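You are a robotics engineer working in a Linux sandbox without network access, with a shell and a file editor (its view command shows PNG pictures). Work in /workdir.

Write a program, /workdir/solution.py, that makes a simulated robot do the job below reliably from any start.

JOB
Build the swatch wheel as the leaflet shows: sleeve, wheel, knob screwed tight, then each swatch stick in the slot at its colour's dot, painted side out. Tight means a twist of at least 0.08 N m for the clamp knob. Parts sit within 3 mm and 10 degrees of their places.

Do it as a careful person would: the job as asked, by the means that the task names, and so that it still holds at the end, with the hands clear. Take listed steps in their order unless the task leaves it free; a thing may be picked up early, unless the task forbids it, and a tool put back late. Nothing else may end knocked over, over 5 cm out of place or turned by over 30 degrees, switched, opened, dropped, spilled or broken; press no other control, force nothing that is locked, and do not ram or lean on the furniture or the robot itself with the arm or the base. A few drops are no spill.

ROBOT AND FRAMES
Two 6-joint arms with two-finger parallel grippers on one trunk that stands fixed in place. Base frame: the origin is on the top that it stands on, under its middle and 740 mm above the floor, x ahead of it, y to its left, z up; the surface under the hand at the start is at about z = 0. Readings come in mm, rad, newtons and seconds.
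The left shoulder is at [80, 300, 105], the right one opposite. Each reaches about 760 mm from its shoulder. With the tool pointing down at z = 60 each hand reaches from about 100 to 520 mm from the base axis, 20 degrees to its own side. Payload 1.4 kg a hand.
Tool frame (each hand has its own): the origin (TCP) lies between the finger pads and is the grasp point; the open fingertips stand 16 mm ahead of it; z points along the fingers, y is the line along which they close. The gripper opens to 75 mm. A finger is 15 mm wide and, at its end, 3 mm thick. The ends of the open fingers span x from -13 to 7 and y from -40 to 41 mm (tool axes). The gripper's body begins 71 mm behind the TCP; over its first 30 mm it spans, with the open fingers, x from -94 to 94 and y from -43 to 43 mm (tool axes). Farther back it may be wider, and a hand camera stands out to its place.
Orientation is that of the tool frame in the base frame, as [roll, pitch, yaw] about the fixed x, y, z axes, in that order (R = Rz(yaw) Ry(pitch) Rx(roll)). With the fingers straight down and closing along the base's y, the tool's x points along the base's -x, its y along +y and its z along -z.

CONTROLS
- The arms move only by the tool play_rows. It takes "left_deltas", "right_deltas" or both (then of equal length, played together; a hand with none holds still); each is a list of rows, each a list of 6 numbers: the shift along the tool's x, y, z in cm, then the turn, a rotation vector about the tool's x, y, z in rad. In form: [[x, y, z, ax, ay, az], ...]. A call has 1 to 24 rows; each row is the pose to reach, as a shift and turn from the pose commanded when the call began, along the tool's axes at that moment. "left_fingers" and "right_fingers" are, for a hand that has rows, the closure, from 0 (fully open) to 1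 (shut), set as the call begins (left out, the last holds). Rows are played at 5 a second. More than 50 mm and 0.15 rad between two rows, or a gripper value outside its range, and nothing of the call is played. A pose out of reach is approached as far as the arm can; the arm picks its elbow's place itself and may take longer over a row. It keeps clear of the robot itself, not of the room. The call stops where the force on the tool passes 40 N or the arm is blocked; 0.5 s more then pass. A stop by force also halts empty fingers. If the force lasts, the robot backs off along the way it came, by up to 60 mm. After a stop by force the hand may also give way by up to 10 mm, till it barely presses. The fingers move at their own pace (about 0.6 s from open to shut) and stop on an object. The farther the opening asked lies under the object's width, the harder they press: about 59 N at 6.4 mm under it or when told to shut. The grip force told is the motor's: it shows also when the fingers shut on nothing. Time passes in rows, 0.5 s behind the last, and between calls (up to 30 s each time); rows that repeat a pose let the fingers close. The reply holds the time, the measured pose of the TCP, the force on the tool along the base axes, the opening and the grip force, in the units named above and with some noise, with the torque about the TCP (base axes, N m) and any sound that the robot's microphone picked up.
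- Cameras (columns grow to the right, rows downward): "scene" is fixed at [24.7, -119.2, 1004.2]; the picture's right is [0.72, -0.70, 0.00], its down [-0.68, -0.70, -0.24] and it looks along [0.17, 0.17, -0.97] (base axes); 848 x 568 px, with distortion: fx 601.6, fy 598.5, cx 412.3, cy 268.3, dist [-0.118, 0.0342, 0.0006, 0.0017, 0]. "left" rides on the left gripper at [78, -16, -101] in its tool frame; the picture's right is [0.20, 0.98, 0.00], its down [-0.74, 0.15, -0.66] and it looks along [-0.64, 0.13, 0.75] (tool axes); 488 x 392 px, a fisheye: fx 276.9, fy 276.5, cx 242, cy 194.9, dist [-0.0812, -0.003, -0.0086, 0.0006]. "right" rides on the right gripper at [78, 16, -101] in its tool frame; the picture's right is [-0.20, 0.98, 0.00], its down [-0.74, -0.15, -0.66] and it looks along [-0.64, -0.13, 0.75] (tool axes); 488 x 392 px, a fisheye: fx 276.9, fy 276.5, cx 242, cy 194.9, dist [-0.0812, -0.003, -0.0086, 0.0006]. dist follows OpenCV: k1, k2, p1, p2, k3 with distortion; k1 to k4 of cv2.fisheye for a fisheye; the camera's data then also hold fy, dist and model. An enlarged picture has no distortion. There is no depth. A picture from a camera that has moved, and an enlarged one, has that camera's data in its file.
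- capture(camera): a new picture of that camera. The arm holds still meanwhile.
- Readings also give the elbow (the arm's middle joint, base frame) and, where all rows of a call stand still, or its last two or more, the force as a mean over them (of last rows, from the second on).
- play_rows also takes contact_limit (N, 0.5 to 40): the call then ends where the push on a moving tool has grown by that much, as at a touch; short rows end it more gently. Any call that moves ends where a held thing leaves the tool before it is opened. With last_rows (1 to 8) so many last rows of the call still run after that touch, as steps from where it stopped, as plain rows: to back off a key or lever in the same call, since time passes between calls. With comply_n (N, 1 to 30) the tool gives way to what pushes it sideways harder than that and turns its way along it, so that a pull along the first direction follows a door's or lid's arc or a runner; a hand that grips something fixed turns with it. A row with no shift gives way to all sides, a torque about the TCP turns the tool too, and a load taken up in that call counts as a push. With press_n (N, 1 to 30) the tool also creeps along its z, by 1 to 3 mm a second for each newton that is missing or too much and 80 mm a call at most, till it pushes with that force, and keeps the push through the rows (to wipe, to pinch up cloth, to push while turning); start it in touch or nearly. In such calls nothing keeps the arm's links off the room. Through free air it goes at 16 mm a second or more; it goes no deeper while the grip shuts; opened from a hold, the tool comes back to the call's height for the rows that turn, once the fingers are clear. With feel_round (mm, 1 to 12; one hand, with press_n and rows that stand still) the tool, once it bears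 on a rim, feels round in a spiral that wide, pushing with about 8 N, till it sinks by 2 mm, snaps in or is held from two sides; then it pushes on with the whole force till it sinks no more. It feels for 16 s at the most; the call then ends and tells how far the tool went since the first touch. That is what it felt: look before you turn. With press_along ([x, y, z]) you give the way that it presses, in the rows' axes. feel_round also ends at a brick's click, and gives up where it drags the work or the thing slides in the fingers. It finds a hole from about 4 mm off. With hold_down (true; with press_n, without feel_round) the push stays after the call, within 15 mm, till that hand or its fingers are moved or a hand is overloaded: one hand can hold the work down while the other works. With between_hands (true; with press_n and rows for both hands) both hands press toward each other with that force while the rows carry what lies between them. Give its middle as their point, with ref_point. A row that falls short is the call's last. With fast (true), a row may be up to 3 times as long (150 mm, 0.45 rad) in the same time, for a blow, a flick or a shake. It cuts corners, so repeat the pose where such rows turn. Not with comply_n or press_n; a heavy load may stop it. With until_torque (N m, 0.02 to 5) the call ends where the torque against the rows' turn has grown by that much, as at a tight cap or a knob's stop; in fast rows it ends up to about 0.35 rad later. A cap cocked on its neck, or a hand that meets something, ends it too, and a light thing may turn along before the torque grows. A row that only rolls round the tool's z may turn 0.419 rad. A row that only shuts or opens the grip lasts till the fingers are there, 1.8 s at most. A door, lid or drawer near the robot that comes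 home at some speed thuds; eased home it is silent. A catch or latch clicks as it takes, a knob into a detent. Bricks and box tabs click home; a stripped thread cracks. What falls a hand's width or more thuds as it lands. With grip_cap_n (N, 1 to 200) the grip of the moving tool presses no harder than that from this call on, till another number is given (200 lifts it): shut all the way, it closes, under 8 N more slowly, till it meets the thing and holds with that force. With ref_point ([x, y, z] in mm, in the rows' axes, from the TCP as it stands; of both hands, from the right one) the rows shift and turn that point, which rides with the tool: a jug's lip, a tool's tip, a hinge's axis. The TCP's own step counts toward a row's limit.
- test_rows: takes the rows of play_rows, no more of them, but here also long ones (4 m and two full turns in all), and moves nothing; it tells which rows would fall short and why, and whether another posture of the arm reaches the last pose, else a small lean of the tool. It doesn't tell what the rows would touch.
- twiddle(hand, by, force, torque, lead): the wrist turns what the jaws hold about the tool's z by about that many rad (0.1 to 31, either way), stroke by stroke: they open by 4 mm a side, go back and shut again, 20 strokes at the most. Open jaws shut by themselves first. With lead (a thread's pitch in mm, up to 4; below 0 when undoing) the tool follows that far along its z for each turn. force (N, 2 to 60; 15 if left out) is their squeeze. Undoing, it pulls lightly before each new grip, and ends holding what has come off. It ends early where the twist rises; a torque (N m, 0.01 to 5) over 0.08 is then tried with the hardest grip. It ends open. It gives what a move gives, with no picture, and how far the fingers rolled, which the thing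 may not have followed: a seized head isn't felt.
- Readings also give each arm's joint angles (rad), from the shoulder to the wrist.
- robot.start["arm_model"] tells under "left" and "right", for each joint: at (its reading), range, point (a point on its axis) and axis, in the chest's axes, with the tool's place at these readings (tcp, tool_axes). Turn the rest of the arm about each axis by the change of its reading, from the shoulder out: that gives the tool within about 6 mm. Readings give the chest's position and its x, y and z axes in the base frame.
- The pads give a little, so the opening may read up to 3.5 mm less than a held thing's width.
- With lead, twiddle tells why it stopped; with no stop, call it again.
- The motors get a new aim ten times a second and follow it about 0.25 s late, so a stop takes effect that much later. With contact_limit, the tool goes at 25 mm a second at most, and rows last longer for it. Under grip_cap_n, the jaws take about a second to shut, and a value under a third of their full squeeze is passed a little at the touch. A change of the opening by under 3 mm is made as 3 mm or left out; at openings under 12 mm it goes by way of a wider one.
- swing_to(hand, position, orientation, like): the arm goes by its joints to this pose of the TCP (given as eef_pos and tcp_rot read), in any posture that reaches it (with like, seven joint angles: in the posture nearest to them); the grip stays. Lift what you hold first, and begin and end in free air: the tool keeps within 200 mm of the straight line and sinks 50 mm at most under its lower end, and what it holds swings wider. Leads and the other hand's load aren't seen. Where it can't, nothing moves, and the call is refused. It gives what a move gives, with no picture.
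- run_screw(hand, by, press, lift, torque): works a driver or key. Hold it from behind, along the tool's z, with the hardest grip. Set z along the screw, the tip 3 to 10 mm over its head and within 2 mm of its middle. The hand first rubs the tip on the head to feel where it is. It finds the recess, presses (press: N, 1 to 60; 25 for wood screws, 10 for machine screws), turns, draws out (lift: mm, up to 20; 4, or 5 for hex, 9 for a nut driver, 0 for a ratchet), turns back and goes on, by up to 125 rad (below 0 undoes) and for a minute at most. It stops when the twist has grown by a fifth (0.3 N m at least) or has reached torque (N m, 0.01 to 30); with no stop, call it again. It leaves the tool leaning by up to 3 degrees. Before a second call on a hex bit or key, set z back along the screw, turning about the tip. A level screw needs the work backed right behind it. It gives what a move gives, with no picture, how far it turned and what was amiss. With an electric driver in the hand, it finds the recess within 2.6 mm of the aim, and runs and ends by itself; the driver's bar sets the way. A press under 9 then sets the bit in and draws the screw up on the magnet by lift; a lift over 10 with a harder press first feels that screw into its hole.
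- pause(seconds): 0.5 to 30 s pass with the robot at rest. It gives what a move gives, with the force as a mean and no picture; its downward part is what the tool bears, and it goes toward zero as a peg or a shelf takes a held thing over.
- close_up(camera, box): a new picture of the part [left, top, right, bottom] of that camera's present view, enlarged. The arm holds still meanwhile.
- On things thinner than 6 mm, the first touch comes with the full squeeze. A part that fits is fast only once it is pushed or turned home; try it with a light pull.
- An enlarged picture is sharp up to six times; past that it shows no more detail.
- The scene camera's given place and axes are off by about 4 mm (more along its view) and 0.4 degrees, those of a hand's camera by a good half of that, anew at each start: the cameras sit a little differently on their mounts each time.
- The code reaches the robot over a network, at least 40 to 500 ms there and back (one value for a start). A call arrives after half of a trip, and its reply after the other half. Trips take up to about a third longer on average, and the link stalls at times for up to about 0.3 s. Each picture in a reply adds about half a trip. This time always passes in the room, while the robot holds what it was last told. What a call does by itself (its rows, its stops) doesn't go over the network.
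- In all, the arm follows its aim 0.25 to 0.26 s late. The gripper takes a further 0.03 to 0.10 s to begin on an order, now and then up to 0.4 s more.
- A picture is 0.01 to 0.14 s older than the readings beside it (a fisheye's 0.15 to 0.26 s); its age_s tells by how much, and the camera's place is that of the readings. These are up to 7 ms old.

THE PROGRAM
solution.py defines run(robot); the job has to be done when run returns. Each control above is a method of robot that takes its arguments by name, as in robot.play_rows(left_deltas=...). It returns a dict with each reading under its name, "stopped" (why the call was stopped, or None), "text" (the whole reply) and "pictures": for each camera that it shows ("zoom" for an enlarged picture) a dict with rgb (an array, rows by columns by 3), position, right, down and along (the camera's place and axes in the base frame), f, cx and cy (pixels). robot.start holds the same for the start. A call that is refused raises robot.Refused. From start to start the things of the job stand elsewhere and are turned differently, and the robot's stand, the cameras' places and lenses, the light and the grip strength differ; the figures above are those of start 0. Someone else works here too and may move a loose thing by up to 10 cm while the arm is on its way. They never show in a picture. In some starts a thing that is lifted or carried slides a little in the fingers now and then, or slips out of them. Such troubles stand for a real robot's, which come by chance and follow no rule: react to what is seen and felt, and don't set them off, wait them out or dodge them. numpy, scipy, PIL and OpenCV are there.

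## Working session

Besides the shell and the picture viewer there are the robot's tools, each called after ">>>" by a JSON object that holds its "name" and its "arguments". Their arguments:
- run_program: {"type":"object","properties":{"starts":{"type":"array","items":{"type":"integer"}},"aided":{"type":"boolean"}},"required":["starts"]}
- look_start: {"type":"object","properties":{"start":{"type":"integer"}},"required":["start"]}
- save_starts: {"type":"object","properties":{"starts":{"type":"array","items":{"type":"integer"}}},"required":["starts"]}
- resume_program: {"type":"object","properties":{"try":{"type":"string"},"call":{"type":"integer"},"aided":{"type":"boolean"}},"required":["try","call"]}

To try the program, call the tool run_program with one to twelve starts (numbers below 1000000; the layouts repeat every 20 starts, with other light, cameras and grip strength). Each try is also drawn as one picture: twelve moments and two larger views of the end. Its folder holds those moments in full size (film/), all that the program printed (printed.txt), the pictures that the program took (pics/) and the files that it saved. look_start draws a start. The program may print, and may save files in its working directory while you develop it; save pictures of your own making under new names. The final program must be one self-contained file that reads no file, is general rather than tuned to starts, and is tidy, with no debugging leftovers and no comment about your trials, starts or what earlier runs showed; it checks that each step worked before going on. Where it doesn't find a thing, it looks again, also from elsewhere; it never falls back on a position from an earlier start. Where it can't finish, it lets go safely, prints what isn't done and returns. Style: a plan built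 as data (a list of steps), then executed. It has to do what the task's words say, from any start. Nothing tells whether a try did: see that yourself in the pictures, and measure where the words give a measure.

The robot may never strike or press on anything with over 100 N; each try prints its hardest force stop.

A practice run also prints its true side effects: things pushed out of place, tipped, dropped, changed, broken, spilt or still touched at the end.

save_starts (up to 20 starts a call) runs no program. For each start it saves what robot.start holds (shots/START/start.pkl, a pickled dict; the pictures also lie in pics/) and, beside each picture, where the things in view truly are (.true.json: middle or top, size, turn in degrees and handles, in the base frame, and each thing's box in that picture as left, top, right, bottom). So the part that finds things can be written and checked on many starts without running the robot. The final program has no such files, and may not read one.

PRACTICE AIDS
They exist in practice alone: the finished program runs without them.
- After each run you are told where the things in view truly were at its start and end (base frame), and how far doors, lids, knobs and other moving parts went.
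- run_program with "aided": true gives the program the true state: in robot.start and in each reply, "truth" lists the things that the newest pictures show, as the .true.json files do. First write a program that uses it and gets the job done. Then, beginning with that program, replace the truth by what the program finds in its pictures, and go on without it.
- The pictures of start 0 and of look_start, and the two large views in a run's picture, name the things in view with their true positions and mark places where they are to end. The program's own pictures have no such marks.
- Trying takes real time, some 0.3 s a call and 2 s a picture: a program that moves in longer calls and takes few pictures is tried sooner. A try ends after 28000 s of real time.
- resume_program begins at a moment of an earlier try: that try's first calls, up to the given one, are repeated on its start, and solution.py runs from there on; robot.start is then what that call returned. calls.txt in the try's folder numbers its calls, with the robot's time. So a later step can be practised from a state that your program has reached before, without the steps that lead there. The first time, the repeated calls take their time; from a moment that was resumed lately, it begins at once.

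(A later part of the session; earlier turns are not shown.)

```bash
cd /workdir && cat src/g0*.py src/h_*.py src/i_*.py
```

```text
# ----------------------------------------------------------------------------------------- planner

class Planner:
    """Chooses arm and grip for a part, and where to set it down between if no one grip will do."""

    LEG = 1.6  # the cost of carrying a part once more
    RELAY = 15.0  # the cost of laying it down elsewhere and finding it anew

    def __init__(self, bench):
        self.bench, self.arms = bench, list(bench.arms.values())

    def effort(self, arm, part, seat, ways):
        """For each of a part's spins in a seat and each grip: how hard it is to work there."""
        tools = (seat.pose() @ part.spins[:, None] @ np.array([g.pose for g in ways])).reshape(-1, 4, 4)
        openings = np.tile([g.opening for g in ways], len(part.spins))
        angles = arm.aim(shift(0, 0, np.array([0, seat.depth + 12]))[:, None] @ tools)
        margin = arm.chain.margin(angles).min(0) / DEG - 1
        points = self.bench.obstacles(arm, [part], other_hand=False)
        points = points[norm(points - seat.pose()[:3, 3], axis=1) < 300]
        ground = min(BOARD_TOP, apply(seat.pose(), part.shape.points)[:, 2].min())
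        room = np.zeros(len(tools))
        for opening in set(openings[margin > 1]):
            k = np.nonzero((margin > 1) & (openings == opening))[0]
            raised = (shift(0, 0, np.linspace(0, seat.depth + 20, 3))[:, None] @ tools[k]).reshape(-1, 4, 4)
            room[k] = self.bench.clearance(arm, raised, points, opening, False, ground).reshape(3, -1).min(0)
        reach = norm((seat.pose() - arm.chain.root)[:2, 3])
        cost = 2.5 / np.maximum(margin, 1) + 3 / np.maximum(room, 0.5) + (reach / 650) ** 4 + (angles[0, :, 5] / 5) ** 2
        return np.where(room > 0.5, cost, np.inf).reshape(len(part.spins), -1)

    def table(self, part, seat):
        """The least effort in a seat, for each arm and grip."""
        return np.array([self.effort(arm, part, seat, part.grips).min(0) for arm in self.arms])

    def free_spots(self, part, radius):
        """Places on the board with this much room round them."""
        board = self.bench.board
        points = self.bench.obstacles(self.arms[0], [part], other_hand=False)
        return [spot for spot in shift(*grid(np.arange(-60, 61, 40), np.arange(-240, 241, 60)))
                if (np.abs(spot[:2, 3]) + radius < BOARD_SIZE / 2).all()
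                and norm((points - (board.pose @ spot)[:3, 3])[:, :2], axis=1).min() > radius + 20]

    def spare_seats(self, part):
        """Where a part may wait: a stick either way round in a free slot, others on the board."""
        bench = self.bench
        if part in bench.sticks:
            taken = [stick.pose[:3, 3] for stick in bench.sticks if stick.known and stick is not part]
            free = [seat for seat in bench.rack_seats + bench.wheel_seats
                    if norm(taken - seat.pose()[:3, 3], axis=1).min() > 8]
            return [seat._replace(local=seat.local @ turn) for seat in free for turn in turns(180)]
        spots = self.free_spots(part, norm(part.shape.points[:, :2], axis=1).max())
        return [Seat(bench.board, spot @ turn, 0.0, 0.0)
                for spot in spots for turn in turns(360 if len(part.spins) > 1 else 60)]

    def prospects(self, part, goal, spare):
        """The seats to go by, the goal first, with their tables and the cost of going on from each."""
        seats = [goal] + (self.spare_seats(part) if spare else [])
        tables = np.array([self.table(part, seat) for seat in seats])
        liking = np.array([g.cost for g in part.grips])
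        legs = (tables[:, None] + tables + liking).min((2, 3)) + self.LEG
        legs += np.array([[self.LEG * (seat.parent in self.bench.racks)] for seat in seats])  # hard to aim at
        values = np.r_[0, np.full(len(seats) - 1, np.inf)]
        for _ in range(2):
            values = np.minimum(values, (legs + values).min(1))
        return seats, tables + liking, values

    def onward(self, part, goal, spare):
        """For each arm and grip, the cost of bringing a part that is held so to its goal."""
        _, tables, values = self.prospects(part, goal, spare)
        return (tables + values[:, None, None]).min(0)

    def choose_grip(self, part, goal):
        """The arm, the spin of the part and the grip with which to take it from where it is."""
        here = part.seat if part.sunk else Seat(part, np.eye(4), 0.0, 0.0)
        efforts = np.array([self.effort(arm, part, here, part.grips) for arm in self.arms])
        efforts += self.bench.whim(efforts.shape)
        costs = efforts + self.onward(part, goal, False)[:, None]
        if costs.min() > 1.8 * self.LEG:
            relays = np.array([self.RELAY + grip.cost for grip in part.grips]) + (np.inf if part.sunk else 0)
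            costs = efforts + np.minimum(self.onward(part, goal, True), relays)[:, None]
        if not np.isfinite(costs.min()):
            raise Setback(f"no grip on the {part.name} leads to its place")
        arm, turn, grip = np.unravel_index(np.argmin(costs), costs.shape)
        return self.arms[arm], part.spins[turn], part.grips[grip]

    def choose_seat(self, arm, part, goal):
        """Where to take a part as it now lies in the hand, and its spin there; None if nowhere will do."""
        grip = part.grip._replace(pose=inv(part.local))
        for spare in (False, True):
            seats, _, values = self.prospects(part, goal, True) if spare else ([goal], None, np.zeros(1))
            costs = np.array([self.effort(arm, part, seat, [grip])[:, 0] for seat in seats]) + values[:, None]
            costs += self.bench.whim(costs.shape)
            if costs.min() < 1.8 * self.LEG:
                break
        seat, turn = np.unravel_index(np.argmin(costs), costs.shape)
        return (seats[seat], part.spins[turn]) if np.isfinite(costs.min()) else None

    def choose_spot(self, arm, part, goal):
        """The tool pose that lays a part on the board as it is tilted in the hand, handy to take up again."""
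        bench = self.bench
        bottom = np.r_[part.points.mean(0)[:2], min(body.points[:, 2].min() for body in arm.bodies) - 1]
        spots = bench.board.pose @ np.reshape(self.free_spots(part, part.shape.radius), (-1, 1, 4, 4))
        tools = (spots @ turns(30) @ shift(*-bottom) @ arm.tool.pose).reshape(-1, 4, 4)
        room = bench.clearance(arm, tools, bench.obstacles(arm, other_hand=False), part.grip.opening)
        ease = np.minimum(arm.chain.margin(arm.aim(tools)) / DEG, 4 * room)
        if ease.max(initial=0) < 2:
            raise Setback(f"there is no room to lay the {part.name} down")
        tools = bench.random.permutation(tools[ease > ease.max() / 2])[:60]
        seats = [Seat(bench.board, local, 0.0, 0.0) for local in inv(bench.board.pose) @ tools @ part.local]
        costs = np.array([self.table(part, seat) for seat in seats]) + self.onward(part, goal, True)
        return tools[np.argmin(costs.min((1, 2)))]

    def choose_stroke(self, knob, seat):
        """The arm and grip that turn a knob farthest in one call, and the knob's spins along that stroke."""
        spins, strokes = turns(7.5), []
        for arm in self.arms:
            for grip in knob.grips:
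                angles = arm.aim(seat.pose() @ spins @ grip.pose)
                order = np.argsort(angles[:, 5])
                for run in np.split(order, np.nonzero(arm.chain.margin(angles[order]) < 4 * DEG)[0]):
                    spare = max(0, len(run) - 25) // 2
                    strokes.append((len(run) - 20 * grip.cost, arm, grip, spins[run[1 + spare:][:24]]))
        return max(strokes, key=lambda stroke: stroke[0])[1:]


# --------------------------------------------------------------------------------------------- job

HOVER = 32.0  # how far above its goal a hand stops to look
AIMS = [shift(x, y) @ spin(2, degrees * DEG) for x, y, degrees in (  # tried in turn at the mouth of a seat
    (0, 0, 0), (0, 0, 0), (1, 0, 0), (-1, 0, 0), (0, 1.3, 0), (0, -1.3, 0), (0, 0, 4), (0, 0, -4))]
SEATING_TWIST = 0.15  # N m; a stroke on the knob ends here
PROOF_TWIST = 0.22  # N m as read: the 0.08 that are asked, the wrist's friction and a margin
TRIES = 8  # for each step of the plan


class Placing(namedtuple("Placing", "arm part seat spun")):
    """A part in a hand, on its way into a seat."""

    def tool(self, height, aside=np.eye(4)):
        return self.seat.pose(height) @ aside @ self.spun @ inv(self.part.local)

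    def approach(self, aside):
        """The pose over the seat from which a nod of the shoulder leads to its mouth."""
        arm, seat = self.arm, self.seat
        return arm.tools(arm.nodded(arm.aim(self.tool(seat.mouth, aside)), seat.mouth - seat.depth - 4))

    @property
    def height(self):
        return seen_from(self.seat.pose(), self.part.pose[:3, 3])[2]


class Job:
    """The steps of the plan, and the handling of the parts that they are made of."""

    def __init__(self, robot):
        self.bench = bench = Bench(robot)
        self.scout, self.planner = Scout(bench), Planner(bench)
        stack = {"sleeve": (FOOT_TOP, POST_SHOULDER), "wheel": (FOOT_TOP + SLEEVE_HEIGHT, POST_SHOULDER),
                 "knob": (THREAD_START, POST_TOP - 2)}
        self.goals = {name: Seat(bench.foot, shift(0, 0, z), POST_TOP - z, mouth - z)
                      for name, (z, mouth) in stack.items()}
        self.goals.update(zip(PAINTS, bench.wheel_seats))
        self.tight = False
        for stick, seat in zip(bench.sticks, bench.rack_seats):
            stick.rest(seat)  # in any order, until their colours are read

    # ----------------------------------------------------------------------------------- handling

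    def see(self, hands, part, seat=None):
        """Takes enlarged pictures of a part and its seat. Gives the bodies found, and those missed."""
        bench, shown, missed = self.bench, set(), set()
        bodies = [part, seat.parent] if seat and seat.depth else [part]
        for hand in hands:
            view = bench.look(hand, np.vstack([body.points for body in bodies]), part)
            if not view.observe(part) and bench.holder(part):
                view.observe_moved(part, (part, part.grip.slip(5, 10), inv(part.local)))
            shown, missed = shown | view.shown, missed | view.missed
        base = {body for body in bench.things if body in bodies[1:] or body is bench.wheel and body.parent in bodies}
        if (base - {part}) & missed and not base & shown:
            bench.lose(bench.board, bench.foot)
            raise Setback(f"the {seat.parent.name} is not where it was")
        return shown, missed - shown

    def let_go(self, arm, seat=None, spun=np.eye(4)):
        """Opens the fingers. The part is then in this seat, or else has to be looked for."""
        part, arm.held = arm.held, None
        if seat:
            part.rest(seat, spun)
        else:
            self.bench.lose(part)
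        arm.set_fingers(part.grip.opening)
        arm.drag.fade(0)

    def rise(self, arm, height):
        """Lifts a hand, and its part so far clear of the seat. A part that sticks must not lift the board."""
        start, part = arm.tool.pose, arm.held
        sunk = part.sunk if part else 0.0
        if sunk > 4:
            arm.glide(shift(0, 0, 14) @ start, 4, free=False)
            if arm.tool.pose[2, 3] < start[2, 3] + 7:
                self.let_go(arm)
                raise Setback(f"the {part.name} sticks")
        arm.glide(shift(0, 0, sunk + height) @ start, 7, free=not sunk)

    def pick(self, part, goal):
        bench, seat = self.bench, part.seat if part.sunk else None
        arm, spun, grip = self.planner.choose_grip(part, goal)

        def target():
            """A part that leans in its slot is gripped square to the slot, or it would jam there."""
            tool = part.pose @ spun @ grip.pose
            square = seat.pose() @ spun @ grip.pose if seat else tool
            return square @ shift(*seen_from(square, tool[:3, 3]) * (1, 0, 1))

        bench.park(bench.other(arm))
        bench.travel(arm, shift(0, 0, HOVER) @ target(), grip.opening)
        for tolerance in (1.0, 0.7):
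            if not seat:
                part.doubt(spread((2, 2, 0), (0, 0, 3)), part.level(part.pose))
            if part in self.see([arm], part, seat)[1] and not seat:
                bench.lose(part)
                raise Setback(f"the {part.name} is not where it was")
            arm.settle(target(), np.zeros(3), tolerance, 3)
        offset = untwist(inv(arm.tool.pose) @ part.pose @ spun @ grip.pose) * (1, 0, 1, 0, 1, 0)
        arm.held, part.grip, part.seat = part, grip, None
        part.attach(arm.tool, twist(offset) @ inv(spun @ grip.pose), spread(0.4, 0.3))
        part.doubt(grip.slip(1, 2), inv(part.local))
        arm.set_fingers(0, grip_cap_n=200)
        if not max(1, grip.width - 5) < arm.width < grip.width + 5:
            self.let_go(arm)
            raise Setback(f"the fingers have missed the {part.name}")
        arm.drag.fade(0)
        self.rise(arm, HOVER - 10)

    def watch(self, placing):
        """Brings the other hand's camera to see a seat from another side. Gives the hands that see it."""
        bench, (arm, _, seat, _) = self.bench, placing
        watcher, mouth = bench.other(arm), seat.pose(seat.depth)
        sight = unit(arm.camera.pose[:3, 3] - mouth[:3, 3])
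        try:
            tool = bench.viewpoint(
                watcher, apply(mouth, rod(7, 2, 14, 4)), lambda eye: 2 * (eye @ sight) ** 2 + 4 * (eye[:, 2] - 0.5) ** 2,
                (240, 290, 340, 390), arm.aim(placing.tool(np.linspace(0, seat.depth + 30, 3))))
            bench.travel(watcher, tool, watcher.FULL_WIDTH)
        except Setback:
            bench.park(watcher)
            return [arm]
        return [arm, watcher]

    def measure(self, placing, hands):
        """Sees how a part lies in the hand and to its seat."""
        arm, part, seat, _ = placing
        if arm.width < 1 or part not in self.see(hands, part, seat)[0]:
            raise Setback(f"the {part.name} does not show in the hand")
        if np.isinf(self.planner.effort(arm, part, seat, [part.grip._replace(pose=inv(part.local))]).min()):
            raise Setback(f"the {part.name} has slid in the fingers")

    def insert(self, placing, hands, aside):
        """Aims a part at its seat and lowers it. Tells whether it has gone in."""
        arm, part, seat, _ = placing
        if seat.depth:
            arm.settle(placing.approach(aside), part.local[:3, 3], 1.2, 2)
            self.measure(placing, hands)
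            arm.settle(placing.approach(aside), part.local[:3, 3], 0.3)
            drop = placing.height - seat.mouth + 11
            arm.steer(np.linspace(arm.angles, arm.nodded(arm.angles, drop), int(drop / 3) + 1)[1:], False)
        for height in np.linspace(seat.mouth - 11, -2, max(2, int(np.ceil(seat.mouth / 25)) + 1))[1:]:
            if seat.mouth > 20 and placing.height > height + 35:
                break
            arm.glide(placing.tool(height), 4, free=False)
        self.bench.jostle()
        return placing.height < max(seat.mouth - 7, 3)

    def centre_wheel(self, placing):
        """Eases the wheel back toward the middle of its play, by the stick that is held in it."""
        wheel = self.bench.wheel
        angle = np.clip(untwist(wheel.local)[5], -3 * DEG, 3 * DEG)
        if abs(angle) > 1.5 * DEG:
            placing.arm.glide(placing.tool(-1, shift(0, -1.3 * angle * SLOT_RADIUS)), 2, free=False)
            wheel.local = wheel.local @ spin(2, -0.7 * angle)
            self.bench.jostle(2)

    def put(self, arm, goal):
        """Takes the part in a hand to its goal, or to a seat from where another grip will."""
        bench, part = self.bench, arm.held
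        choice = self.planner.choose_seat(arm, part, goal)
        if not choice:
            return self.lay_down(arm)
        placing, seat = Placing(arm, part, *choice), choice[0]
        bench.park(bench.other(arm))
        bench.travel(arm, placing.tool(seat.depth + 15))
        part.last_seat = seat
        part.doubt(part.grip.slip(1.5, 3), inv(part.local))
        hands = self.watch(placing) if seat.depth else [arm]
        self.measure(placing, hands)
        for aside in AIMS:
            if self.insert(placing, hands, aside):
                break
            self.rise(arm, 6)
            arm.tool.doubt(2 * arm.SLACK)
            part.doubt(part.grip.slip(0.7, 1.5), inv(part.local))
        else:
            raise Setback(f"the {part.name} does not go in")
        if seat is goal and seat.parent is bench.wheel:
            self.centre_wheel(placing)
        self.let_go(arm, *choice)
        self.rise(arm, HOVER + 5)
        if part not in self.see(hands, part, seat)[0]:
            bench.lose(part)

    def lay_down(self, arm):
        """Lowers a part onto a free spot of the board, as it is tilted in the hand, and lets go."""
        bench = self.bench
        tool = self.planner.choose_spot(arm, arm.held, self.goals[arm.held.name])
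        bench.park(bench.other(arm))
        bench.travel(arm, shift(0, 0, HOVER) @ tool)
        arm.glide(tool, 4, free=False)
        self.let_go(arm)
        self.rise(arm, HOVER + 25)

    def wind(self, arm, axis, tools):
        """Turns the knob in the fingers through one stroke. Tells whether it has borne the proof twist."""
        try:
            arm.steer(arm.aim(tools), False, until_torque=SEATING_TWIST)
        except Stop:
            for _ in range(30):
                step = arm.aim(axis @ spin(2, -1.3 * DEG) @ inv(axis) @ arm.tool.pose) - arm.aim(arm.tool.pose)
                if arm.chain.margin(arm.angles + step) < 2 * DEG:
                    break
                arm.play(np.tile(arm.origin + step, (4, 1)), grip_cap_n=35)
                if arm.readings[f"{arm.side}_torque"][2] > PROOF_TWIST:
                    return True
        return False

    def recover(self):
        """After a setback: opens fingers that hold nothing, and lifts the hands out of the work."""
        bench = self.bench
        for arm in bench.arms.values():
            arm.sent = None
            if arm.held and arm.width < 1:
                self.let_go(arm)
            elif not arm.held and not arm.opening:
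                arm.set_fingers(arm.width + 25)
            with suppress(Setback):
                if arm.held and arm.held.sunk:
                    self.rise(arm, 15)
            if bench.clearance(arm, arm.tool.pose[None], bench.obstacles(arm))[0] < 20:
                self.rise(arm, HOVER + 5)
            arm.regain_command()

    # -------------------------------------------------------------------------------------- steps

    def survey(self):
        self.scout.survey()
        self.scout.read_racks()

    def fit(self, name):
        """Brings a part to its place, from wherever it is."""
        bench, part, goal = self.bench, self.bench.parts[name], self.goals[name]
        for _ in range(10):
            if not (bench.board.known and bench.foot.known):
                self.scout.survey()
            elif bench.holder(part):
                self.put(bench.holder(part), goal)
            elif not part.known:
                self.scout.find(part)
            elif part.seat is not goal:
                self.pick(part, goal)
            else:
                return
        raise Setback(f"the {name} does not stay in its place")

    def tighten(self, name):
        """Screws the knob down, stroke by stroke, until it sits on the hub and bears the proof twist."""
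        self.fit(name)
        bench, knob = self.bench, self.bench.parts[name]
        home = Seat(bench.foot, shift(0, 0, bench.wheel.local[2, 3] + HUB_TOP - 0.7), 0.0, 0.0)
        arm, grip, stroke = self.planner.choose_stroke(knob, home)
        knob.attach(bench.foot, shift(0, 0, knob.local[2, 3]), spread((0.4, 0.4, 1.5), 0.5))
        bench.park(bench.other(arm))
        bench.travel(arm, shift(0, 0, HOVER) @ home.pose() @ stroke[0] @ grip.pose, grip.opening)
        proved = False
        for _ in range(int(1.5 * 2 * np.pi * THREAD_TURNS / (7.5 * DEG * len(stroke)))):
            self.see([arm], knob, self.goals[name])
            self.tight = proved and seen_from(home.pose(), knob.pose[:3, 3])[2] < 1.7
            if self.tight:
                return self.rise(arm, HOVER + 5)
            tools = home.pose() @ stroke @ grip.pose
            arm.settle(tools[0], np.zeros(3), 0.7, 2)
            arm.set_fingers(0, 9, grip_cap_n=20)
            if abs(arm.width - grip.width) > 4:
                bench.lose(knob)
                raise Setback("the fingers have missed the knob")
            proved = self.wind(arm, home.pose(), shift(0, 0, -2) @ tools[1:])
            arm.set_fingers(grip.opening)
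            arm.regain_command()
            back = arm.aim(tools)
            arm.steer(back[np.abs(back[:, 5] - arm.angles[5]).argmin()::-1], True)
            knob.doubt(spread((0.1, 0.1, 0.7), 0.1))
            bench.jostle()
        raise Setback("the knob does not get tight")

    def inspect(self):
        """Looks whether every stick still stands in its slot. One that does not counts as lost."""
        bench = self.bench
        seated = [stick for stick in bench.sticks if stick.known and stick.seat is self.goals[stick.name]]
        for stick in seated:
            stick.rest(stick.seat)
        bench.lose(*self.scout.unseen(seated))

    def empty_hands(self):
        for arm in self.bench.arms.values():
            if arm.held:
                if not self.bench.board.known:
                    self.scout.survey()
                self.lay_down(arm)

    def withdraw(self):
        self.empty_hands()
        for arm in self.bench.arms.values():
            self.bench.park(arm)

    def attempt(self, action, *subject):
        """Carries out a step, and begins it anew after each setback. Tells whether it has worked."""
        for self.bench.setbacks in range(TRIES):
            try:
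                if self.bench.setbacks:
                    self.recover()
                action(self, *subject)
                return True
            except (Setback, ValueError) as setback:
                print(f"{' '.join([action.__name__, *subject])}: {setback}")
        with suppress(Setback):
            self.recover()
        return False

    def undone(self):
        loose = [name for name, part in self.bench.parts.items() if part.seat is not self.goals[name]]
        return [f"{name} not fitted" for name in loose] + ([] if self.tight else ["knob not tight"])


# -------------------------------------------------------------------------------------------- plan

Step = namedtuple("Step", "action subject vital")  # nothing more is built once a vital step has failed
STICKS = ("pink", "purple", "blue", "teal", "grey", "white", "black", "brown", "green", "yellow", "orange", "red")

PLAN = [
    Step(Job.survey, (), True),
    Step(Job.fit, ("sleeve",), True),
    Step(Job.fit, ("wheel",), True),
    Step(Job.fit, ("knob",), True),
    Step(Job.tighten, ("knob",), True),
    *(Step(Job.fit, (colour,), False) for colour in STICKS),
    Step(Job.inspect, (), False),
    *(Step(Job.fit, (colour,), False) for colour in STICKS),  # those that the inspection has not found in place
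]


def run(robot):
    job = Job(robot)
    for step in PLAN:
        if not job.attempt(step.action, *step.subject):
            if step.vital or not job.attempt(Job.empty_hands):
                break
    job.attempt(Job.withdraw)
    undone = job.undone()
    print(f"Not done: {', '.join(undone)}." if undone else "The swatch wheel is built.")
```

```bash
cd /workdir && cat dev.py off.py mkres.py ed.py; cat mock.py | head -80
```

```text
# ======================================================================================= dev only
import warnings as _w; _w.simplefilter('ignore', UserWarning)
import os as _os, pickle as _pickle, time as _time
np.set_printoptions(precision=2, suppress=True, linewidth=220)
_LOG = open('log.txt', 'w')
_S = dict(n=0, t0=_time.time(), clock=0, truth=None, pic=0, views=[], bench=None, snaps={})
def log(*a): print(f"{_S['n']:3d}", *[_v(x) if isinstance(x, np.ndarray) and x.ndim == 1 else x for x in a], file=_LOG, flush=True)
def _v(x): return '[' + ' '.join(f'{a:.1f}' for a in x) + ']'
def _brief(T): return _v(np.r_[T[:3, 3], np.degrees(Rotation.from_matrix(T[:3, :3]).as_euler('xyz'))])
def _short(n): return n.split()[0] if n.endswith('stick') else n.split()[-1]
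def _truth(*names): return ' '.join(f"T{t['centre']}/{t['yaw']:.0f}/{t.get('tilt')}".replace('.0', '') for n in names for t in _S['truth'] or [] if _short(t['name']) == n)
def _track():
    last = _S.setdefault('last', {}); held = _S.setdefault('handled', set())
    now = {a.held.name for a in _S['bench'].arms.values() if a.held}; held |= now
    for t in _S['truth']:
        n = _short(t['name']); c = np.array(t['centre'])
        if n in last and n not in held and norm(c - last[n]) > 3.5: log('MOVED', n, last[n], c, t['yaw'], t.get('tilt'))
        last[n] = c
        if n not in now: held.discard(n)
def _snapshot(b):
    nodes = b.belief.nodes
    ix = lambda n: None if n is None else nodes.index(n)
    return dict(cov=b.belief.covariance.astype(np.float64), nodes=[(ix(n.parent), n.local) for n in nodes],
                parts={k: (p.grip and tuple(p.grip), p.seat and (ix(p.seat.parent), *p.seat[1:])) for k, p in b.parts.items()},
                last={k: p.last_seat and (ix(p.last_seat.parent), *p.last_seat[1:]) for k, p in b.parts.items()}, leaflet=b.leaflet,
                ghosts=[None if t.known else t.last_points for t in b.things],
                arms={s: dict(angles=a.chain.angles, errors=a.chain.errors, cast=a.cast, width=a.width, held=ix(a.held),
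                              sent=a.sent, opening=a.opening) for s, a in b.arms.items()})
def _restore(b, s):
    nodes = b.belief.nodes; b.belief.covariance = s['cov'].copy()
    for n, (p, l) in zip(nodes, s['nodes']): n.parent, n.local = (None if p is None else nodes[p]), l
    for k, (g, t) in s.get('parts', {}).items(): b.parts[k].grip, b.parts[k].seat = g and Grip(*g), t and Seat(nodes[t[0]], *t[1:])
    for k, p in b.parts.items():
        t = s.get('last', {}).get(k); p.last_seat = Seat(nodes[t[0]], *t[1:]) if t else p.seat
    b.leaflet = s.get('leaflet', b.board.pose[0, 3] + 129 if b.board.known else np.inf)
    for t, g in zip(b.things, s.get('ghosts', [])):
        if g is not None: t.last_points = g
    for k, d in s['arms'].items():
        a = b.arms[k]; a.chain.angles, a.chain.errors, a.cast, a.readings[k + '_width'] = d['angles'], d['errors'], d['cast'], d['width']
        a.held = None if d['held'] is None else nodes[d['held']]; a.sent, a.opening = d['sent'], d['opening']
def _off(arm):
    p = _S.get('placing')
    if p and p.arm is arm and arm.held is p.part and p.seat.parent.known:
        o = untwist(inv(p.seat.pose() @ p.spun) @ p.part.pose) / spread(1, 1)
        if norm(o[:2]) < 15: return ['off', o]
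    return []
def _flush():
    for v in _S['views']:
        if getattr(v, 'im', None) is not None: cv2.imwrite(f'v{v.no:03d}.jpg', v.im, [1, 80])
    _S['views'] = []
def _wrap(cls, name):
    def deco(f):
        old = getattr(cls, name); setattr(cls, name, lambda *a, **k: f(old, *a, **k))
    return deco
@_wrap(Bench, '__init__')
def _(old, self, robot):
    old(self, robot); _S['bench'] = self
@_wrap(Arm, 'call')
def _(old, self, control, *aa, **k):
    _S['n'] += 1
    try: r = old(self, control, *aa, **k)
    except Setback as e:
        log('REFUSED', e); raise
    if control == 'play_rows': _S.setdefault('moves', []).append((_S['n'], self.side, _S.get('mode'), self.held and self.held.name, aa[0], self.motors, self.angles, self.drag.state.copy()))
    _S['clock'] = r.get('clock', _S['clock'])
    if r.get('truth'): _S['truth'] = r['truth']; _track()
    if control in ('capture', 'close_up'):
        _S['snaps'][_S['n']] = (self.side, _snapshot(_S['bench']), {a: (cv2.imencode('.png', b)[1] if a == 'rgb' else b) for a, b in list(r['pictures'].values())[0].items()})
        _pickle.dump(_S['snaps'].pop(_S['n']), open(f"s{_S['n']:03d}.pkl", 'wb'))
        log(self.side[0], 'PIC', k.get('box', ''))
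    else:
        t = r['text']; extra = [l for l in t.split('\n') if any(w in l.lower() for w in ('sound', 'short', 'left the', 'slid', 'slip', 'heard', 'micro'))]
        log(self.side[0], control[:5], len(k.get(self.side + '_deltas', [])), _brief(self.tool.pose), 'w', self.width, 'F', _v(r[self.side + '_contact_force']), *(['T', r[self.side + '_torque'], 'G', r[self.side + '_grasp_force']] if 'until_torque' in k or 'grip_cap_n' in k else []), *_off(self), r['stopped'] or '', *[e[:60] for e in extra])
        if control not in ('play_rows', 'swing_to'): log(' | '.join(l for l in t.split('\n') if not l.startswith(('left_', 'right_', 'chest'))))
    return r
@_wrap(View, '__init__')
def _(old, self, *a):
    old(self, *a); _flush(); self.no = _S['n']; _S['views'].append(self)
    self.im = cv2.resize(self.rgb.clip(0, 255).astype(np.uint8)[:, :, ::-1], None, fx=2, fy=2, interpolation=cv2.INTER_CUBIC)
@_wrap(View, 'fit')
def _(old, self, body, guess, prior, *a):
    r = old(self, body, guess, prior, *a); self.last = (guess, prior, *r); return r
@_wrap(View, 'observe')
def _(old, self, body, *a, **k):
    ok = old(self, body, *a, **k); guess, prior, step, post, share = self.last
    T = guess @ twist(step); E = self.visible(body, T)
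    if len(E) >= 12 or body.name not in ('rack', 'board', 'foot', 'wheel'):
        log('  ', 'ok' if ok else 'FAIL', body.name, f'n{len(E)} s{share:.2f} x{step @ inv(prior) @ step:.0f}', _v(step / spread(1, 1)))
    for u in self.pixels(apply(T, E[:, 0])):
        cv2.circle(self.im, tuple(np.round(((u + .5) * 2 - .5) * 8).astype(int)), 8, (0, 255, 255) if ok else (255, 0, 255), -1, cv2.LINE_AA, 3)
    return ok
@_wrap(View, 'search')
def _(old, self, body, places, *c):
    t = _time.time(); p, s = old(self, body, places, *c)
    log('      search', body.name, len(places), f'score {s:.2f}', None if p is None else _brief(p), f'{_time.time()-t:.1f}s'); return p, s
@_wrap(Planner, 'choose_grip')
def _(old, self, part, goal):
    t = _time.time(); r = old(self, part, goal); T = part.pose @ r[1] @ r[2].pose
    log('PLAN grip', part.name, r[0].side, 'open', r[2].opening, 'q', np.degrees(r[0].aim(T)).round(), 'tilt', round(180 - np.degrees(tilt_of(T))), f'{_time.time()-t:.1f}s'); return r
@_wrap(Planner, 'choose_seat')
def _(old, self, arm, part, goal):
    t = _time.time(); r = old(self, arm, part, goal)
    if not r: log('PLAN seat NONE'); return r
    T = r[0].pose() @ r[1] @ inv(part.local); _S['placing'] = Placing(arm, part, *r)
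    log('PLAN seat', r[0].parent.name, 'goal' if r[0] is goal else 'SPARE', _brief(r[0].pose()), 'q', np.degrees(arm.aim(T)).round(), f'{_time.time()-t:.1f}s'); return r
@_wrap(Setback, '__init__')
def _(old, self, *a):
    old(self, *a); log('SETBACK', str(self)[:110])
@_wrap(Job, 'attempt')
def _(old, self, action, *subject):
    if action.__name__ == 'fit' and self.bench.parts[subject[0]].seat is self.goals[subject[0]]: return old(self, action, *subject)
    log('=====', action.__name__, *subject)
    def traced(*a):
        try: return action(*a)
        except ValueError:
            import traceback; log('CRASH', traceback.format_exc()); raise
    traced.__name__ = action.__name__
    r = old(self, traced, *subject)
    if not r: log('GIVEUP')
    return r
@_wrap(Job, 'insert')
def _(old, self, placing, hands, aside):
    r = old(self, placing, hands, aside)
    if not r: log('BLOCKED', placing.part.name, len(hands))
    return r
@_wrap(Job, 'put')
def _(old, self, arm, goal):
    part = arm.held; old(self, arm, goal)
    log('released' if part.known else 'UNSEEN', part.name, *([untwist(inv(part.seat.pose()) @ part.pose) / spread(1, 1)] if part.known else []), 'wheelspin', round(untwist(self.bench.wheel.local)[5] / DEG, 1), _truth(part.name, 'wheel', 'knob'))
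@_wrap(Job, 'wind')
def _(old, self, arm, *a):
    r = old(self, arm, *a); b = self.bench; log('STROKED', r, round(b.parts['knob'].local[2, 3] - b.wheel.local[2, 3] - HUB_TOP, 1), _truth('knob', 'wheel', 'foot')); return r
@_wrap(Job, 'centre_wheel')
def _(old, self, p):
    a = untwist(self.bench.wheel.local)[5] / DEG
    if abs(a) > 1.5: log('CENTRE', round(a, 1))
    old(self, p)
@_wrap(Job, 'watch')
def _(old, self, p):
    r = old(self, p)
    if len(r) < 2: log('NOWATCHER')
    return r
@_wrap(Scout, 'unseen')
def _(old, self, parts):
    r = old(self, parts); log('INSPECTED, unseen:', [p.name for p in r]); return r
_lsa0 = linear_sum_assignment
def linear_sum_assignment(m):
    i, j = _lsa0(m); log('MISFIT', np.sqrt(m[i, j]), j.tolist()); return i, j
@_wrap(Arm, 'steer')
def _(old, self, path, free, **k):
    _S['mode'] = 'free' if free else 'touch'
    try: old(self, path, free, **k)
    finally: _S['mode'] = None
if 'run' in globals():
    _run = run
    def run(robot):
        _pickle.dump({k: v for k, v in robot.start.items()}, open('start.pkl', 'wb'))
        try: _run(robot)
        except Exception:
            import traceback; log(traceback.format_exc()); print('CRASH', traceback.format_exc().strip().split('\n')[-1][:200])
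        finally:
            _flush(); b = _S['bench']; log('clock', _S['clock'], 'real', round(_time.time() - _S['t0']), 'cpu', round(_time.process_time()))
            for s, a in b.arms.items(): log(s, 'errors', np.degrees(a.chain.errors), 'mount', untwist(inv(a.mount) @ a.camera.local) / spread(1, 1), 'base', untwist(inv(a.chain.root) @ a.chain.parent.local) / spread(1, 1))
            log('TRUTH', *[f"{_short(t['name'])}:{t['centre']}/{t['yaw']:.0f}/{t.get('tilt')}".replace('.0', '').replace(' ', '') for t in _S['truth'] or []])
            for t in b.things: log(t.name, _brief(t.pose) if t.known and (t.parent is None or t.parent.local is not None) else None)
            _pickle.dump(_snapshot(b), open('end.pkl', 'wb')); _pickle.dump(_S.get('moves'), open('moves.pkl', 'wb'))
# offline helpers: exec this
import pickle,time,sys,os,glob
W='/workdir/'
for f in sorted(glob.glob(W+'src/*.py')): exec(open(f).read())
os.makedirs(W+'tmp',exist_ok=True); os.chdir(W+'tmp')
_r=globals().pop('run',None)
exec(open(W+'dev.py').read())
class Rob:
    Refused=KeyError
    def __init__(s,d): s.start=pickle.load(open(d+'/start.pkl','rb'))
def snaps(d): return sorted(int(os.path.basename(f)[1:-4]) for f in glob.glob(d+'/s[0-9]*.pkl'))
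def snap(d,n):
    side,s,p=pickle.load(open(f'{d}/s{n:03d}.pkl','rb')); p['rgb']=cv2.imdecode(p['rgb'],1); return side,s,p
def relook(b,d,n):
    side,s,p=snap(d,n); _restore(b,s); a=b.arms[side]; a.follow(a.camera_reading(p)@inv(a.mount)); _S['n']=n
    return a,View(p,a.camera,b.bodies,a.cast),p
def relook_full(b,d,n,subject=None):
    side,s,p=snap(d,n); _restore(b,s); a=b.arms[side]; _S['n']=n
    a.call=lambda *x,**k:{'pictures':{side:p,'zoom':p}}
    return a,b.look(a,None,subject),p
# mkres.py TRY CALL body.py -> res.py : embeds the belief at that picture call
import sys,pickle,zlib,base64,numpy as np
d='/workdir/runs/'+sys.argv[1]; n=int(sys.argv[2])
st=pickle.load(open(d+'/start.pkl','rb')); st.pop('truth',None)
for p in st['pictures'].values(): p['rgb']=np.zeros_like(p['rgb'])
side,s,_=pickle.load(open(f'{d}/s{n:03d}.pkl','rb'))
blob=base64.b85encode(zlib.compress(pickle.dumps((st,s,n)))).decode()
open('/workdir/res.py','w').write(f'''
def _resume(robot):
    import pickle,zlib,base64,types
    st,s,n=pickle.loads(zlib.decompress(base64.b85decode({blob!r})))
    job=Job(types.SimpleNamespace(start=st)); b=job.bench; _restore(b,s); _S['n']=n
    for a in b.arms.values():
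        a.robot=robot; a.call('pause',seconds=0.5)
    for name,part in b.parts.items():
        g=job.goals[name]
        if part.seat and part.seat.parent is g.parent and np.allclose(part.seat.local,g.local): part.seat=g
    return job
'''+open(sys.argv[3]).read())
import glob
def sub(path, a, b, n=1):
    path=glob.glob('/workdir/src/'+path+'*')[0] if '.' not in path else '/workdir/'+path
    s=open(path).read(); assert a in s, (path,a); open(path,'w').write(s.replace(a,b,n))
def between(path, a, b, new):
    path=glob.glob('/workdir/src/'+path+'*')[0] if '.' not in path else '/workdir/'+path
    s=open(path).read(); i=s.index(a); j=s.index(b,i) if b else len(s); open(path,'w').write(s[:i]+new+s[j:])
# kinematic mock: checks logic, row limits and counts calls; no vision, no contact
import sys,json
src=open('/workdir/solution.py').read()
import os,pickle,time
os.makedirs('/workdir/tmp/m',exist_ok=True); os.chdir('/workdir/tmp/m')
exec(src)
N=int(sys.argv[1]); ERR=np.radians([float(v) for v in sys.argv[2].split(',')]) if len(sys.argv)>2 else np.zeros(6)
class Mock:
    class Refused(Exception): pass
    def __init__(s):
        s.start=pickle.load(open(f'/workdir/shots/{N}/start.pkl','rb')); s.r={k:v for k,v in s.start.items() if k not in('pictures','arm_model')}
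        s.cmd={k:frame(s.r[k+'_eef_pos'],Rotation.from_euler('xyz',s.r[k+'_tcp_rot'])) for k in('left','right')}
        s.mount={k:inv(s.cmd[k])@Arm.camera_reading(s.start['pictures'][k]) for k in s.cmd}; s.t=0; s.turned=0
    def reply(s,stop=None):
        for k,T in s.cmd.items(): s.r[k+'_eef_pos']=T[:3,3]; s.r[k+'_tcp_rot']=Rotation.from_matrix(T[:3,:3]).as_euler('xyz')
        return dict(s.r,clock=s.t,stopped=stop,text='')
    def swing_to(s,hand,position,orientation,like=None):
        s.cmd[hand]=frame(position,Rotation.from_euler('xyz',orientation)); s.t+=1.2; return s.reply()
    def play_rows(s,**k):
        side='left' if 'left_deltas' in k else 'right'; rows=np.array(k[side+'_deltas'])*(10,10,10,1,1,1); assert 1<=len(rows)<=24
        P=np.concatenate([np.eye(4)[None],twist(rows)]); w=untwist(inv(P[:-1])@P[1:])
        assert norm(w[:,:3],axis=1).max()<50 and norm(w[:,3:],axis=1).max()<.15
        s.cmd[side]=s.cmd[side]@P[-1]; s.t+=.2*len(rows)+.9
        width=75*(1-k[side+'_fingers'])
        if width<1: width=_S['width']
        s.r[side+'_width']=width; s.r[side+'_torque']=[0,0,.3*(s.turned>8)]
        if 'until_torque' in k:
            s.turned+=1
            if s.turned>8: return s.reply('the torque has grown')
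        return s.reply()
    def pic(s,camera,name):
        T=s.cmd[camera]@s.mount[camera]; s.t+=.4
        return dict(pictures={name:dict(s.start['pictures'][camera],position=T[:3,3],right=T[:3,0],down=T[:3,1],along=T[:3,2])},stopped=None,text='')
    def capture(s,camera): return s.pic(camera,camera)
    def close_up(s,camera,box): return s.pic(camera,'zoom')
T={t['name']:t for t in json.load(open(f'/workdir/shots/{N}/pics/000_scene.true.json'))['things']}
def _spot(self,view,body,anywhere):
    if body.name in('board','foot'): p=shift(330 if body.name=='board' else 295,30,8)
    else:
        t=T[dict(wheel='slotted wheel',sleeve='spacer sleeve',knob='clamp knob')[body.name]]; p=shift(*t['centre'][:2],8)@spin(2,(t['yaw']+90)*DEG*(body.name=='wheel'))
    body.attach(None,p,spread(1,1)); self.bench.leaflet=459; return True
Scout.spot=_spot; View.observe=lambda s,b,*a,**k:s.shown.add(b) or True; Scout.balance=lambda *a:None
_cg=Planner.choose_grip
def cg(self,part,goal):
    r=_cg(self,part,goal); _S['width']=r[2].width-.5; return r
Planner.choose_grip=cg
_lsa=linear_sum_assignment
def linear_sum_assignment(m):
    b=_S['bench']; YS=dict(purple=-262,green=-228,brown=-194,orange=-160,white=-126,blue=-92,red=152,grey=186,teal=220,black=254,yellow=288,pink=322)
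    return np.arange(12),np.array([np.argmin([abs(s.pose()[1,3]-YS[c]) for s in b.rack_seats]) for c in PAINTS])
def _rr(self):
    for i,j in zip(*linear_sum_assignment(0)): self.bench.sticks[i].rest(self.bench.rack_seats[j])
Scout.read_racks=_rr
_w0=Job.wind
def _wind(self,*a):
    r=_w0(self,*a)
    if r: self.bench.parts['knob'].local[2,3]=97.5
    return r
Job.wind=_wind
_ci=Chain.__init__
def ci(self,*a): _ci(self,*a); self.nudge(ERR)
Chain.__init__=ci
_vp=Bench.viewpoint
def vp(self,arm,points,dislike,dist,other):
    t=time.time(); r=_vp(self,arm,points,dislike,dist,other)
    if r is not None:
        c=points.mean(0); e=(r@arm.mount)[:3,3]-c; s=self.other(arm).camera.pose[:3,3]-c
        log('VIEW',arm.side,'dist',round(norm(e)),'elev',round(np.degrees(np.arcsin(unit(e)[2]))),'angle',round(np.degrees(np.arccos(unit(e)@unit(s)))),f'{time.time()-t:.1f}s')
    return r
Bench.viewpoint=vp
if os.environ.get('HOOK'): exec(open(os.environ['HOOK']).read())
run(Mock())
```

```bash
cd /workdir && grep -n "=====" runs/021_start40/log.txt | tr '\n' ';' | cut -c1-900; echo; awk '/===== fit brown/{f=1} f{print} /===== fit green/{if(f)exit}' runs/021_start40/log.txt | cut -c1-170 | head -90
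```

```text
2:  0 ===== survey;58: 18 ===== fit sleeve;164: 64 ===== fit wheel;217: 90 ===== fit knob;264:112 ===== tighten knob;399:190 ===== fit pink;454:215 ===== fit purple;512:241 ===== fit blue;625:294 ===== fit teal;752:342 ===== empty_hands;753:342 ===== fit grey;809:365 ===== fit white;868:393 ===== fit black;919:417 ===== fit brown;1098:496 ===== fit green;1155:522 ===== fit yellow;1208:546 ===== fit orange;1408:633 ===== fit red;1470:658 ===== inspect;1504:667 ===== fit teal;1530:683 ===== empty_hands;1531:683 ===== withdraw;

417 ===== fit brown
417 PLAN grip brown right open 22 q [15.0 -20.0 121.0 74.0 -32.0 -69.0] tilt 32 0.5s
418 l play_ 9 [268.6 356.3 236.4 179.7 25.0 -164.7] w 22.2 F [2.2 0.5 2.0] 
419 r play_ 8 [234.8 -189.9 108.6 179.5 32.4 -89.7] w 21.8 F [2.2 0.4 1.7] 
420 r PIC [117, 0, 312, 194]
420    ok rack n103 s0.87 x1 [0.2 -0.1 0.5 0.0 -0.0 -0.0]
420    ok foot n102 s0.99 x3 [0.5 1.3 -0.5 -0.1 0.1 -0.3]
420    ok brown n82 s0.84 x1 [0.2 -0.0 -0.3 -0.5 -4.4 -0.0]
421 r play_ 7 [236.3 -195.7 73.8 179.7 31.7 -89.5] w 21.8 F [-0.1 0.3 1.7] 
422 r play_ 2 [233.6 -193.5 73.7 178.9 31.6 -90.0] w 21.8 F [0.5 -1.5 -0.5] 
423 r play_ 2 [235.3 -194.3 73.7 179.9 31.6 -88.5] w 21.8 F [-1.4 0.3 -0.3] 
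424 r PIC [103, 0, 329, 226]
424    ok rack n106 s0.91 x1 [-0.0 -0.1 0.5 -0.0 -0.0 0.0]
424    ok foot n77 s0.74 x2 [0.2 1.0 -0.1 0.1 0.2 -0.0]
424    ok brown n73 s0.92 x3 [0.3 -0.4 -0.3 0.2 -0.7 -0.0]
425 r play_ 4 [236.0 -194.6 73.3 -179.8 31.6 -88.3] w 2.3 F [0.8 -0.9 -0.2] T [0.01, 0.03, 0.0] G 59.2 
426 r play_ 4 [237.4 -194.0 88.1 -179.1 31.8 -88.0] w 2.3 F [-1.1 0.4 -1.6] 
427 r play_ 3 [238.1 -193.7 107.5 -178.4 32.0 -87.7] w 2.3 F [0.8 -0.5 -1.5] 
427 PLAN seat wheel SPARE [301.7 -30.0 76.1 0.1 0.0 90.2] q [52.0 8.0 81.0 75.0 23.0 51.0] 0.5s
428 r play_ 16 [302.9 -30.1 164.1 -179.9 30.9 -179.6] w 2.3 F [1.8 2.8 1.2] off [-0.3 -1.9 24.4 0.5 0.1 0.2] 
429 l play_ 15 [419.0 86.6 197.7 179.7 33.4 91.1] w 75.0 F [-4.4 1.8 -2.5] 
430 r PIC [190, 0, 437, 247]
430    ok wheel n264 s0.98 x1 [-0.1 -0.4 0.1 0.0 0.1 -0.2]
430    ok rack n22 s0.82 x2 [-0.4 -0.1 -0.1 0.0 0.1 0.1]
430    ok brown n122 s0.86 x1 [0.1 3.3 0.2 2.3 -0.0 -2.0]
431 l PIC [21, 0, 222, 200]
431    ok wheel n226 s0.90 x1 [0.9 -0.0 -0.2 -0.1 -0.2 -0.1]
431    ok foot n26 s0.73 x1 [0.1 -0.4 -0.0 0.1 0.0 0.0]
431    ok rack n63 s0.77 x17 [1.5 -0.1 2.1 0.5 -0.1 -0.3]
431    ok brown n106 s0.89 x2 [-0.1 -1.0 -0.6 0.6 -0.1 -3.3]
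432 r play_ 2 [300.3 -30.3 155.4 179.0 34.7 179.9] w 2.3 F [2.4 2.4 1.6] off [0.5 -1.2 15.5 -0.5 -0.9 0.1] 
433 r PIC [186, 0, 443, 256]
433    ok wheel n278 s0.96 x0 [-0.3 -0.1 0.4 -0.1 0.0 0.0]
433    ok brown n123 s0.83 x3 [-0.0 -0.0 -0.2 -0.1 -0.4 -4.4]
434 l PIC [26, 0, 218, 192]
434    ok wheel n224 s0.91 x2 [-0.1 0.2 -0.3 0.1 -0.1 0.1]
434    ok foot n26 s0.77 x0 [0.1 0.1 0.1 0.0 0.0 -0.0]
434    ok rack n56 s0.75 x3 [0.5 -0.0 0.3 0.1 -0.0 -0.1]
434    ok brown n106 s0.85 x13 [-0.1 -1.1 -0.6 -1.6 0.2 -2.1]
435 r play_ 2 [299.5 -30.6 154.6 179.6 34.4 -178.6] w 2.3 F [1.7 1.2 0.9] off [-0.2 -0.6 14.4 -1.2 -0.5 0.9] 
436 r play_ 2 [299.1 -30.5 154.2 179.5 34.2 -178.6] w 2.3 F [0.6 0.2 -0.9] off [-0.0 -0.1 14.1 -1.1 -0.5 1.0] 
437 r play_ 2 [299.0 -30.2 154.4 179.4 34.2 -178.7] w 2.3 F [0.2 -1.0 -0.5] off [0.3 -0.0 14.3 -1.1 -0.6 0.9] 
438 r play_ 4 [300.3 -29.3 141.7 -178.5 33.0 -177.6] w 2.3 F [-0.8 -0.6 -1.3] off [-0.8 0.0 1.5 0.1 1.2 0.9] 
439 r play_ 2 [300.5 -29.9 140.6 -179.9 33.5 -179.0] w 2.3 F [0.7 2.0 1.5] off [-0.1 -0.7 0.4 -0.4 -0.0 0.3] 
440 r play_ 4 [300.6 -29.8 140.6 -179.9 33.5 -179.0] w 22.3 F [0.6 -0.7 -0.8] 
441 r play_ 6 [301.4 -28.3 180.6 179.4 33.9 -179.3] w 22.3 F [-0.9 -2.6 -1.2] 
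442 r PIC [184, 0, 423, 239]
442    ok wheel n250 s0.98 x2 [1.0 0.2 0.2 -0.1 -0.1 0.3]
442    ok brown n111 s0.92 x0 [0.1 -0.1 -0.0 0.1 0.5 0.8]
443 l PIC [34, 0, 211, 177]
443    ok wheel n225 s0.90 x5 [0.1 0.4 -0.2 0.3 -0.1 0.5]
443    ok foot n26 s0.73 x0 [0.2 0.1 0.2 0.0 0.0 -0.0]
443    ok rack n58 s0.84 x0 [0.1 0.1 0.1 0.0 0.0 -0.0]
443    ok brown n122 s0.97 x1 [-0.4 0.3 -0.6 0.4 0.0 -2.5]
443 released brown [0.0 0.1 -0.2 0.5 0.6 -0.3] wheelspin 0.5 T[295, -32, 112]/-179/0 T[295, 30, 89]/-90/0 T[295, 30, 114]/89/0
443 PLAN grip brown left open 22 q [-59.0 18.0 68.0 77.0 -24.0 -56.0] tilt 31 0.0s
444 r play_ 11 [268.1 -354.7 236.7 -179.4 25.0 164.8] w 22.3 F [0.6 1.3 0.0] 
445 l play_ 15 [301.4 -28.1 179.5 -178.8 32.3 -178.9] w 22.3 F [-0.2 0.8 1.4] 
446 l PIC [218, 0, 451, 232]
446    ok wheel n273 s0.96 x1 [-0.3 -0.6 -0.1 -0.2 0.0 0.1]
446    ok rack n88 s0.93 x1 [-0.4 0.1 -0.3 0.0 0.1 0.1]
446    ok rack n14 s0.86 x1 [-0.4 -0.4 -0.1 -0.0 0.0 -0.1]
446    ok brown n104 s0.89 x7 [0.8 -0.4 -0.3 0.0 -0.2 4.9]
447 l play_ 8 [300.9 -31.2 137.7 -179.7 31.8 -179.0] w 22.3 F [0.3 -1.8 1.0] 
448 l play_ 2 [301.7 -30.0 137.9 179.8 32.1 -179.4] w 22.3 F [-1.0 0.9 -0.6] 
449 l PIC [208, 0, 470, 261]
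449    ok wheel n293 s0.92 x3 [-1.1 -0.4 0.8 -0.2 0.1 0.1]
449    ok rack n72 s0.91 x1 [0.1 0.2 -0.2 0.0 0.0 0.1]
449    ok foot n22 s0.99 x1 [-0.3 -0.3 0.1 0.0 -0.0 0.0]
449    ok rack n20 s1.00 x1 [-0.4 -0.3 -0.0 -0.0 0.0 -0.0]
449    ok brown n105 s0.77 x3 [0.3 -0.4 -0.7 -0.0 -0.5 -0.6]
450 l play_ 4 [302.3 -29.9 137.7 179.7 32.2 -179.5] w 2.2 F [-0.9 -0.5 -0.2] T [0.03, 0.05, -0.01] G 59.3 
451 l play_ 4 [303.1 -31.6 153.4 -179.8 32.5 -179.3] w 2.2 F [-1.3 1.3 -0.9] 
452 l play_ 3 [302.5 -30.7 171.8 -179.7 32.5 -179.2] w 2.2 F [-0.7 2.9 -2.1] 
452 PLAN seat wheel goal [331.9 86.5 76.0 0.1 -0.1 60.9] q [-39.0 -4.0 95.0 58.0 -3.0 -9.0] 0.0s
453 l play_ 10 [332.7 84.8 165.7 179.7 32.5 151.3] w 2.2 F [1.8 -1.7 1.6] off [-0.8 -2.2 27.8 0.1 -0.2 0.6] 
454 r play_ 15 [448.2 -43.4 181.0 179.4 41.1 -91.2] w 75.0 F [-4.6 -2.0 -3.8] 
455 l PIC [45, 0, 297, 252]
455    ok wheel n213 s0.90 x4 [0.2 0.7 0.0 -0.1 0.0 0.4]
455    ok rack n146 s0.94 x3 [-0.9 0.1 -0.8 -0.2 0.1 0.2]
455    ok brown n69 s0.84 x1 [-0.2 -0.2 -0.2 0.2 -0.1 -3.2]
456 r PIC [290, 0, 484, 194]
456    ok wheel n264 s0.91 x2 [-0.4 0.3 0.1 -0.2 -0.0 0.2]
456    ok foot n37 s0.89 x0 [-0.1 -0.1 -0.1 -0.0 0.1 -0.0]
456    ok brown n86 s0.69 x9 [-0.5 3.1 -2.1 2.7 0.2 -3.6]
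457 l play_ 3 [331.1 87.5 155.2 179.5 36.4 151.0] w 2.2 F [2.2 -2.5 2.3] off [0.1 -1.5 16.0 -0.7 -0.1 0.0] 
458 l play_ 2 [330.6 87.5 155.3 179.8 36.4 151.5] w 2.2 F [1.2 -1.6 1.2] off [-0.3 -1.0 16.0 -0.7 0.1 0.3] 
459 l PIC [34, 0, 296, 262]
459    ok wheel n209 s0.84 x2 [-0.7 0.3 -0.0 -0.1 0.1 -0.2]
459    ok rack n142 s0.91 x2 [0.3 -0.3 -0.6 -0.2 0.0 -0.1]
```

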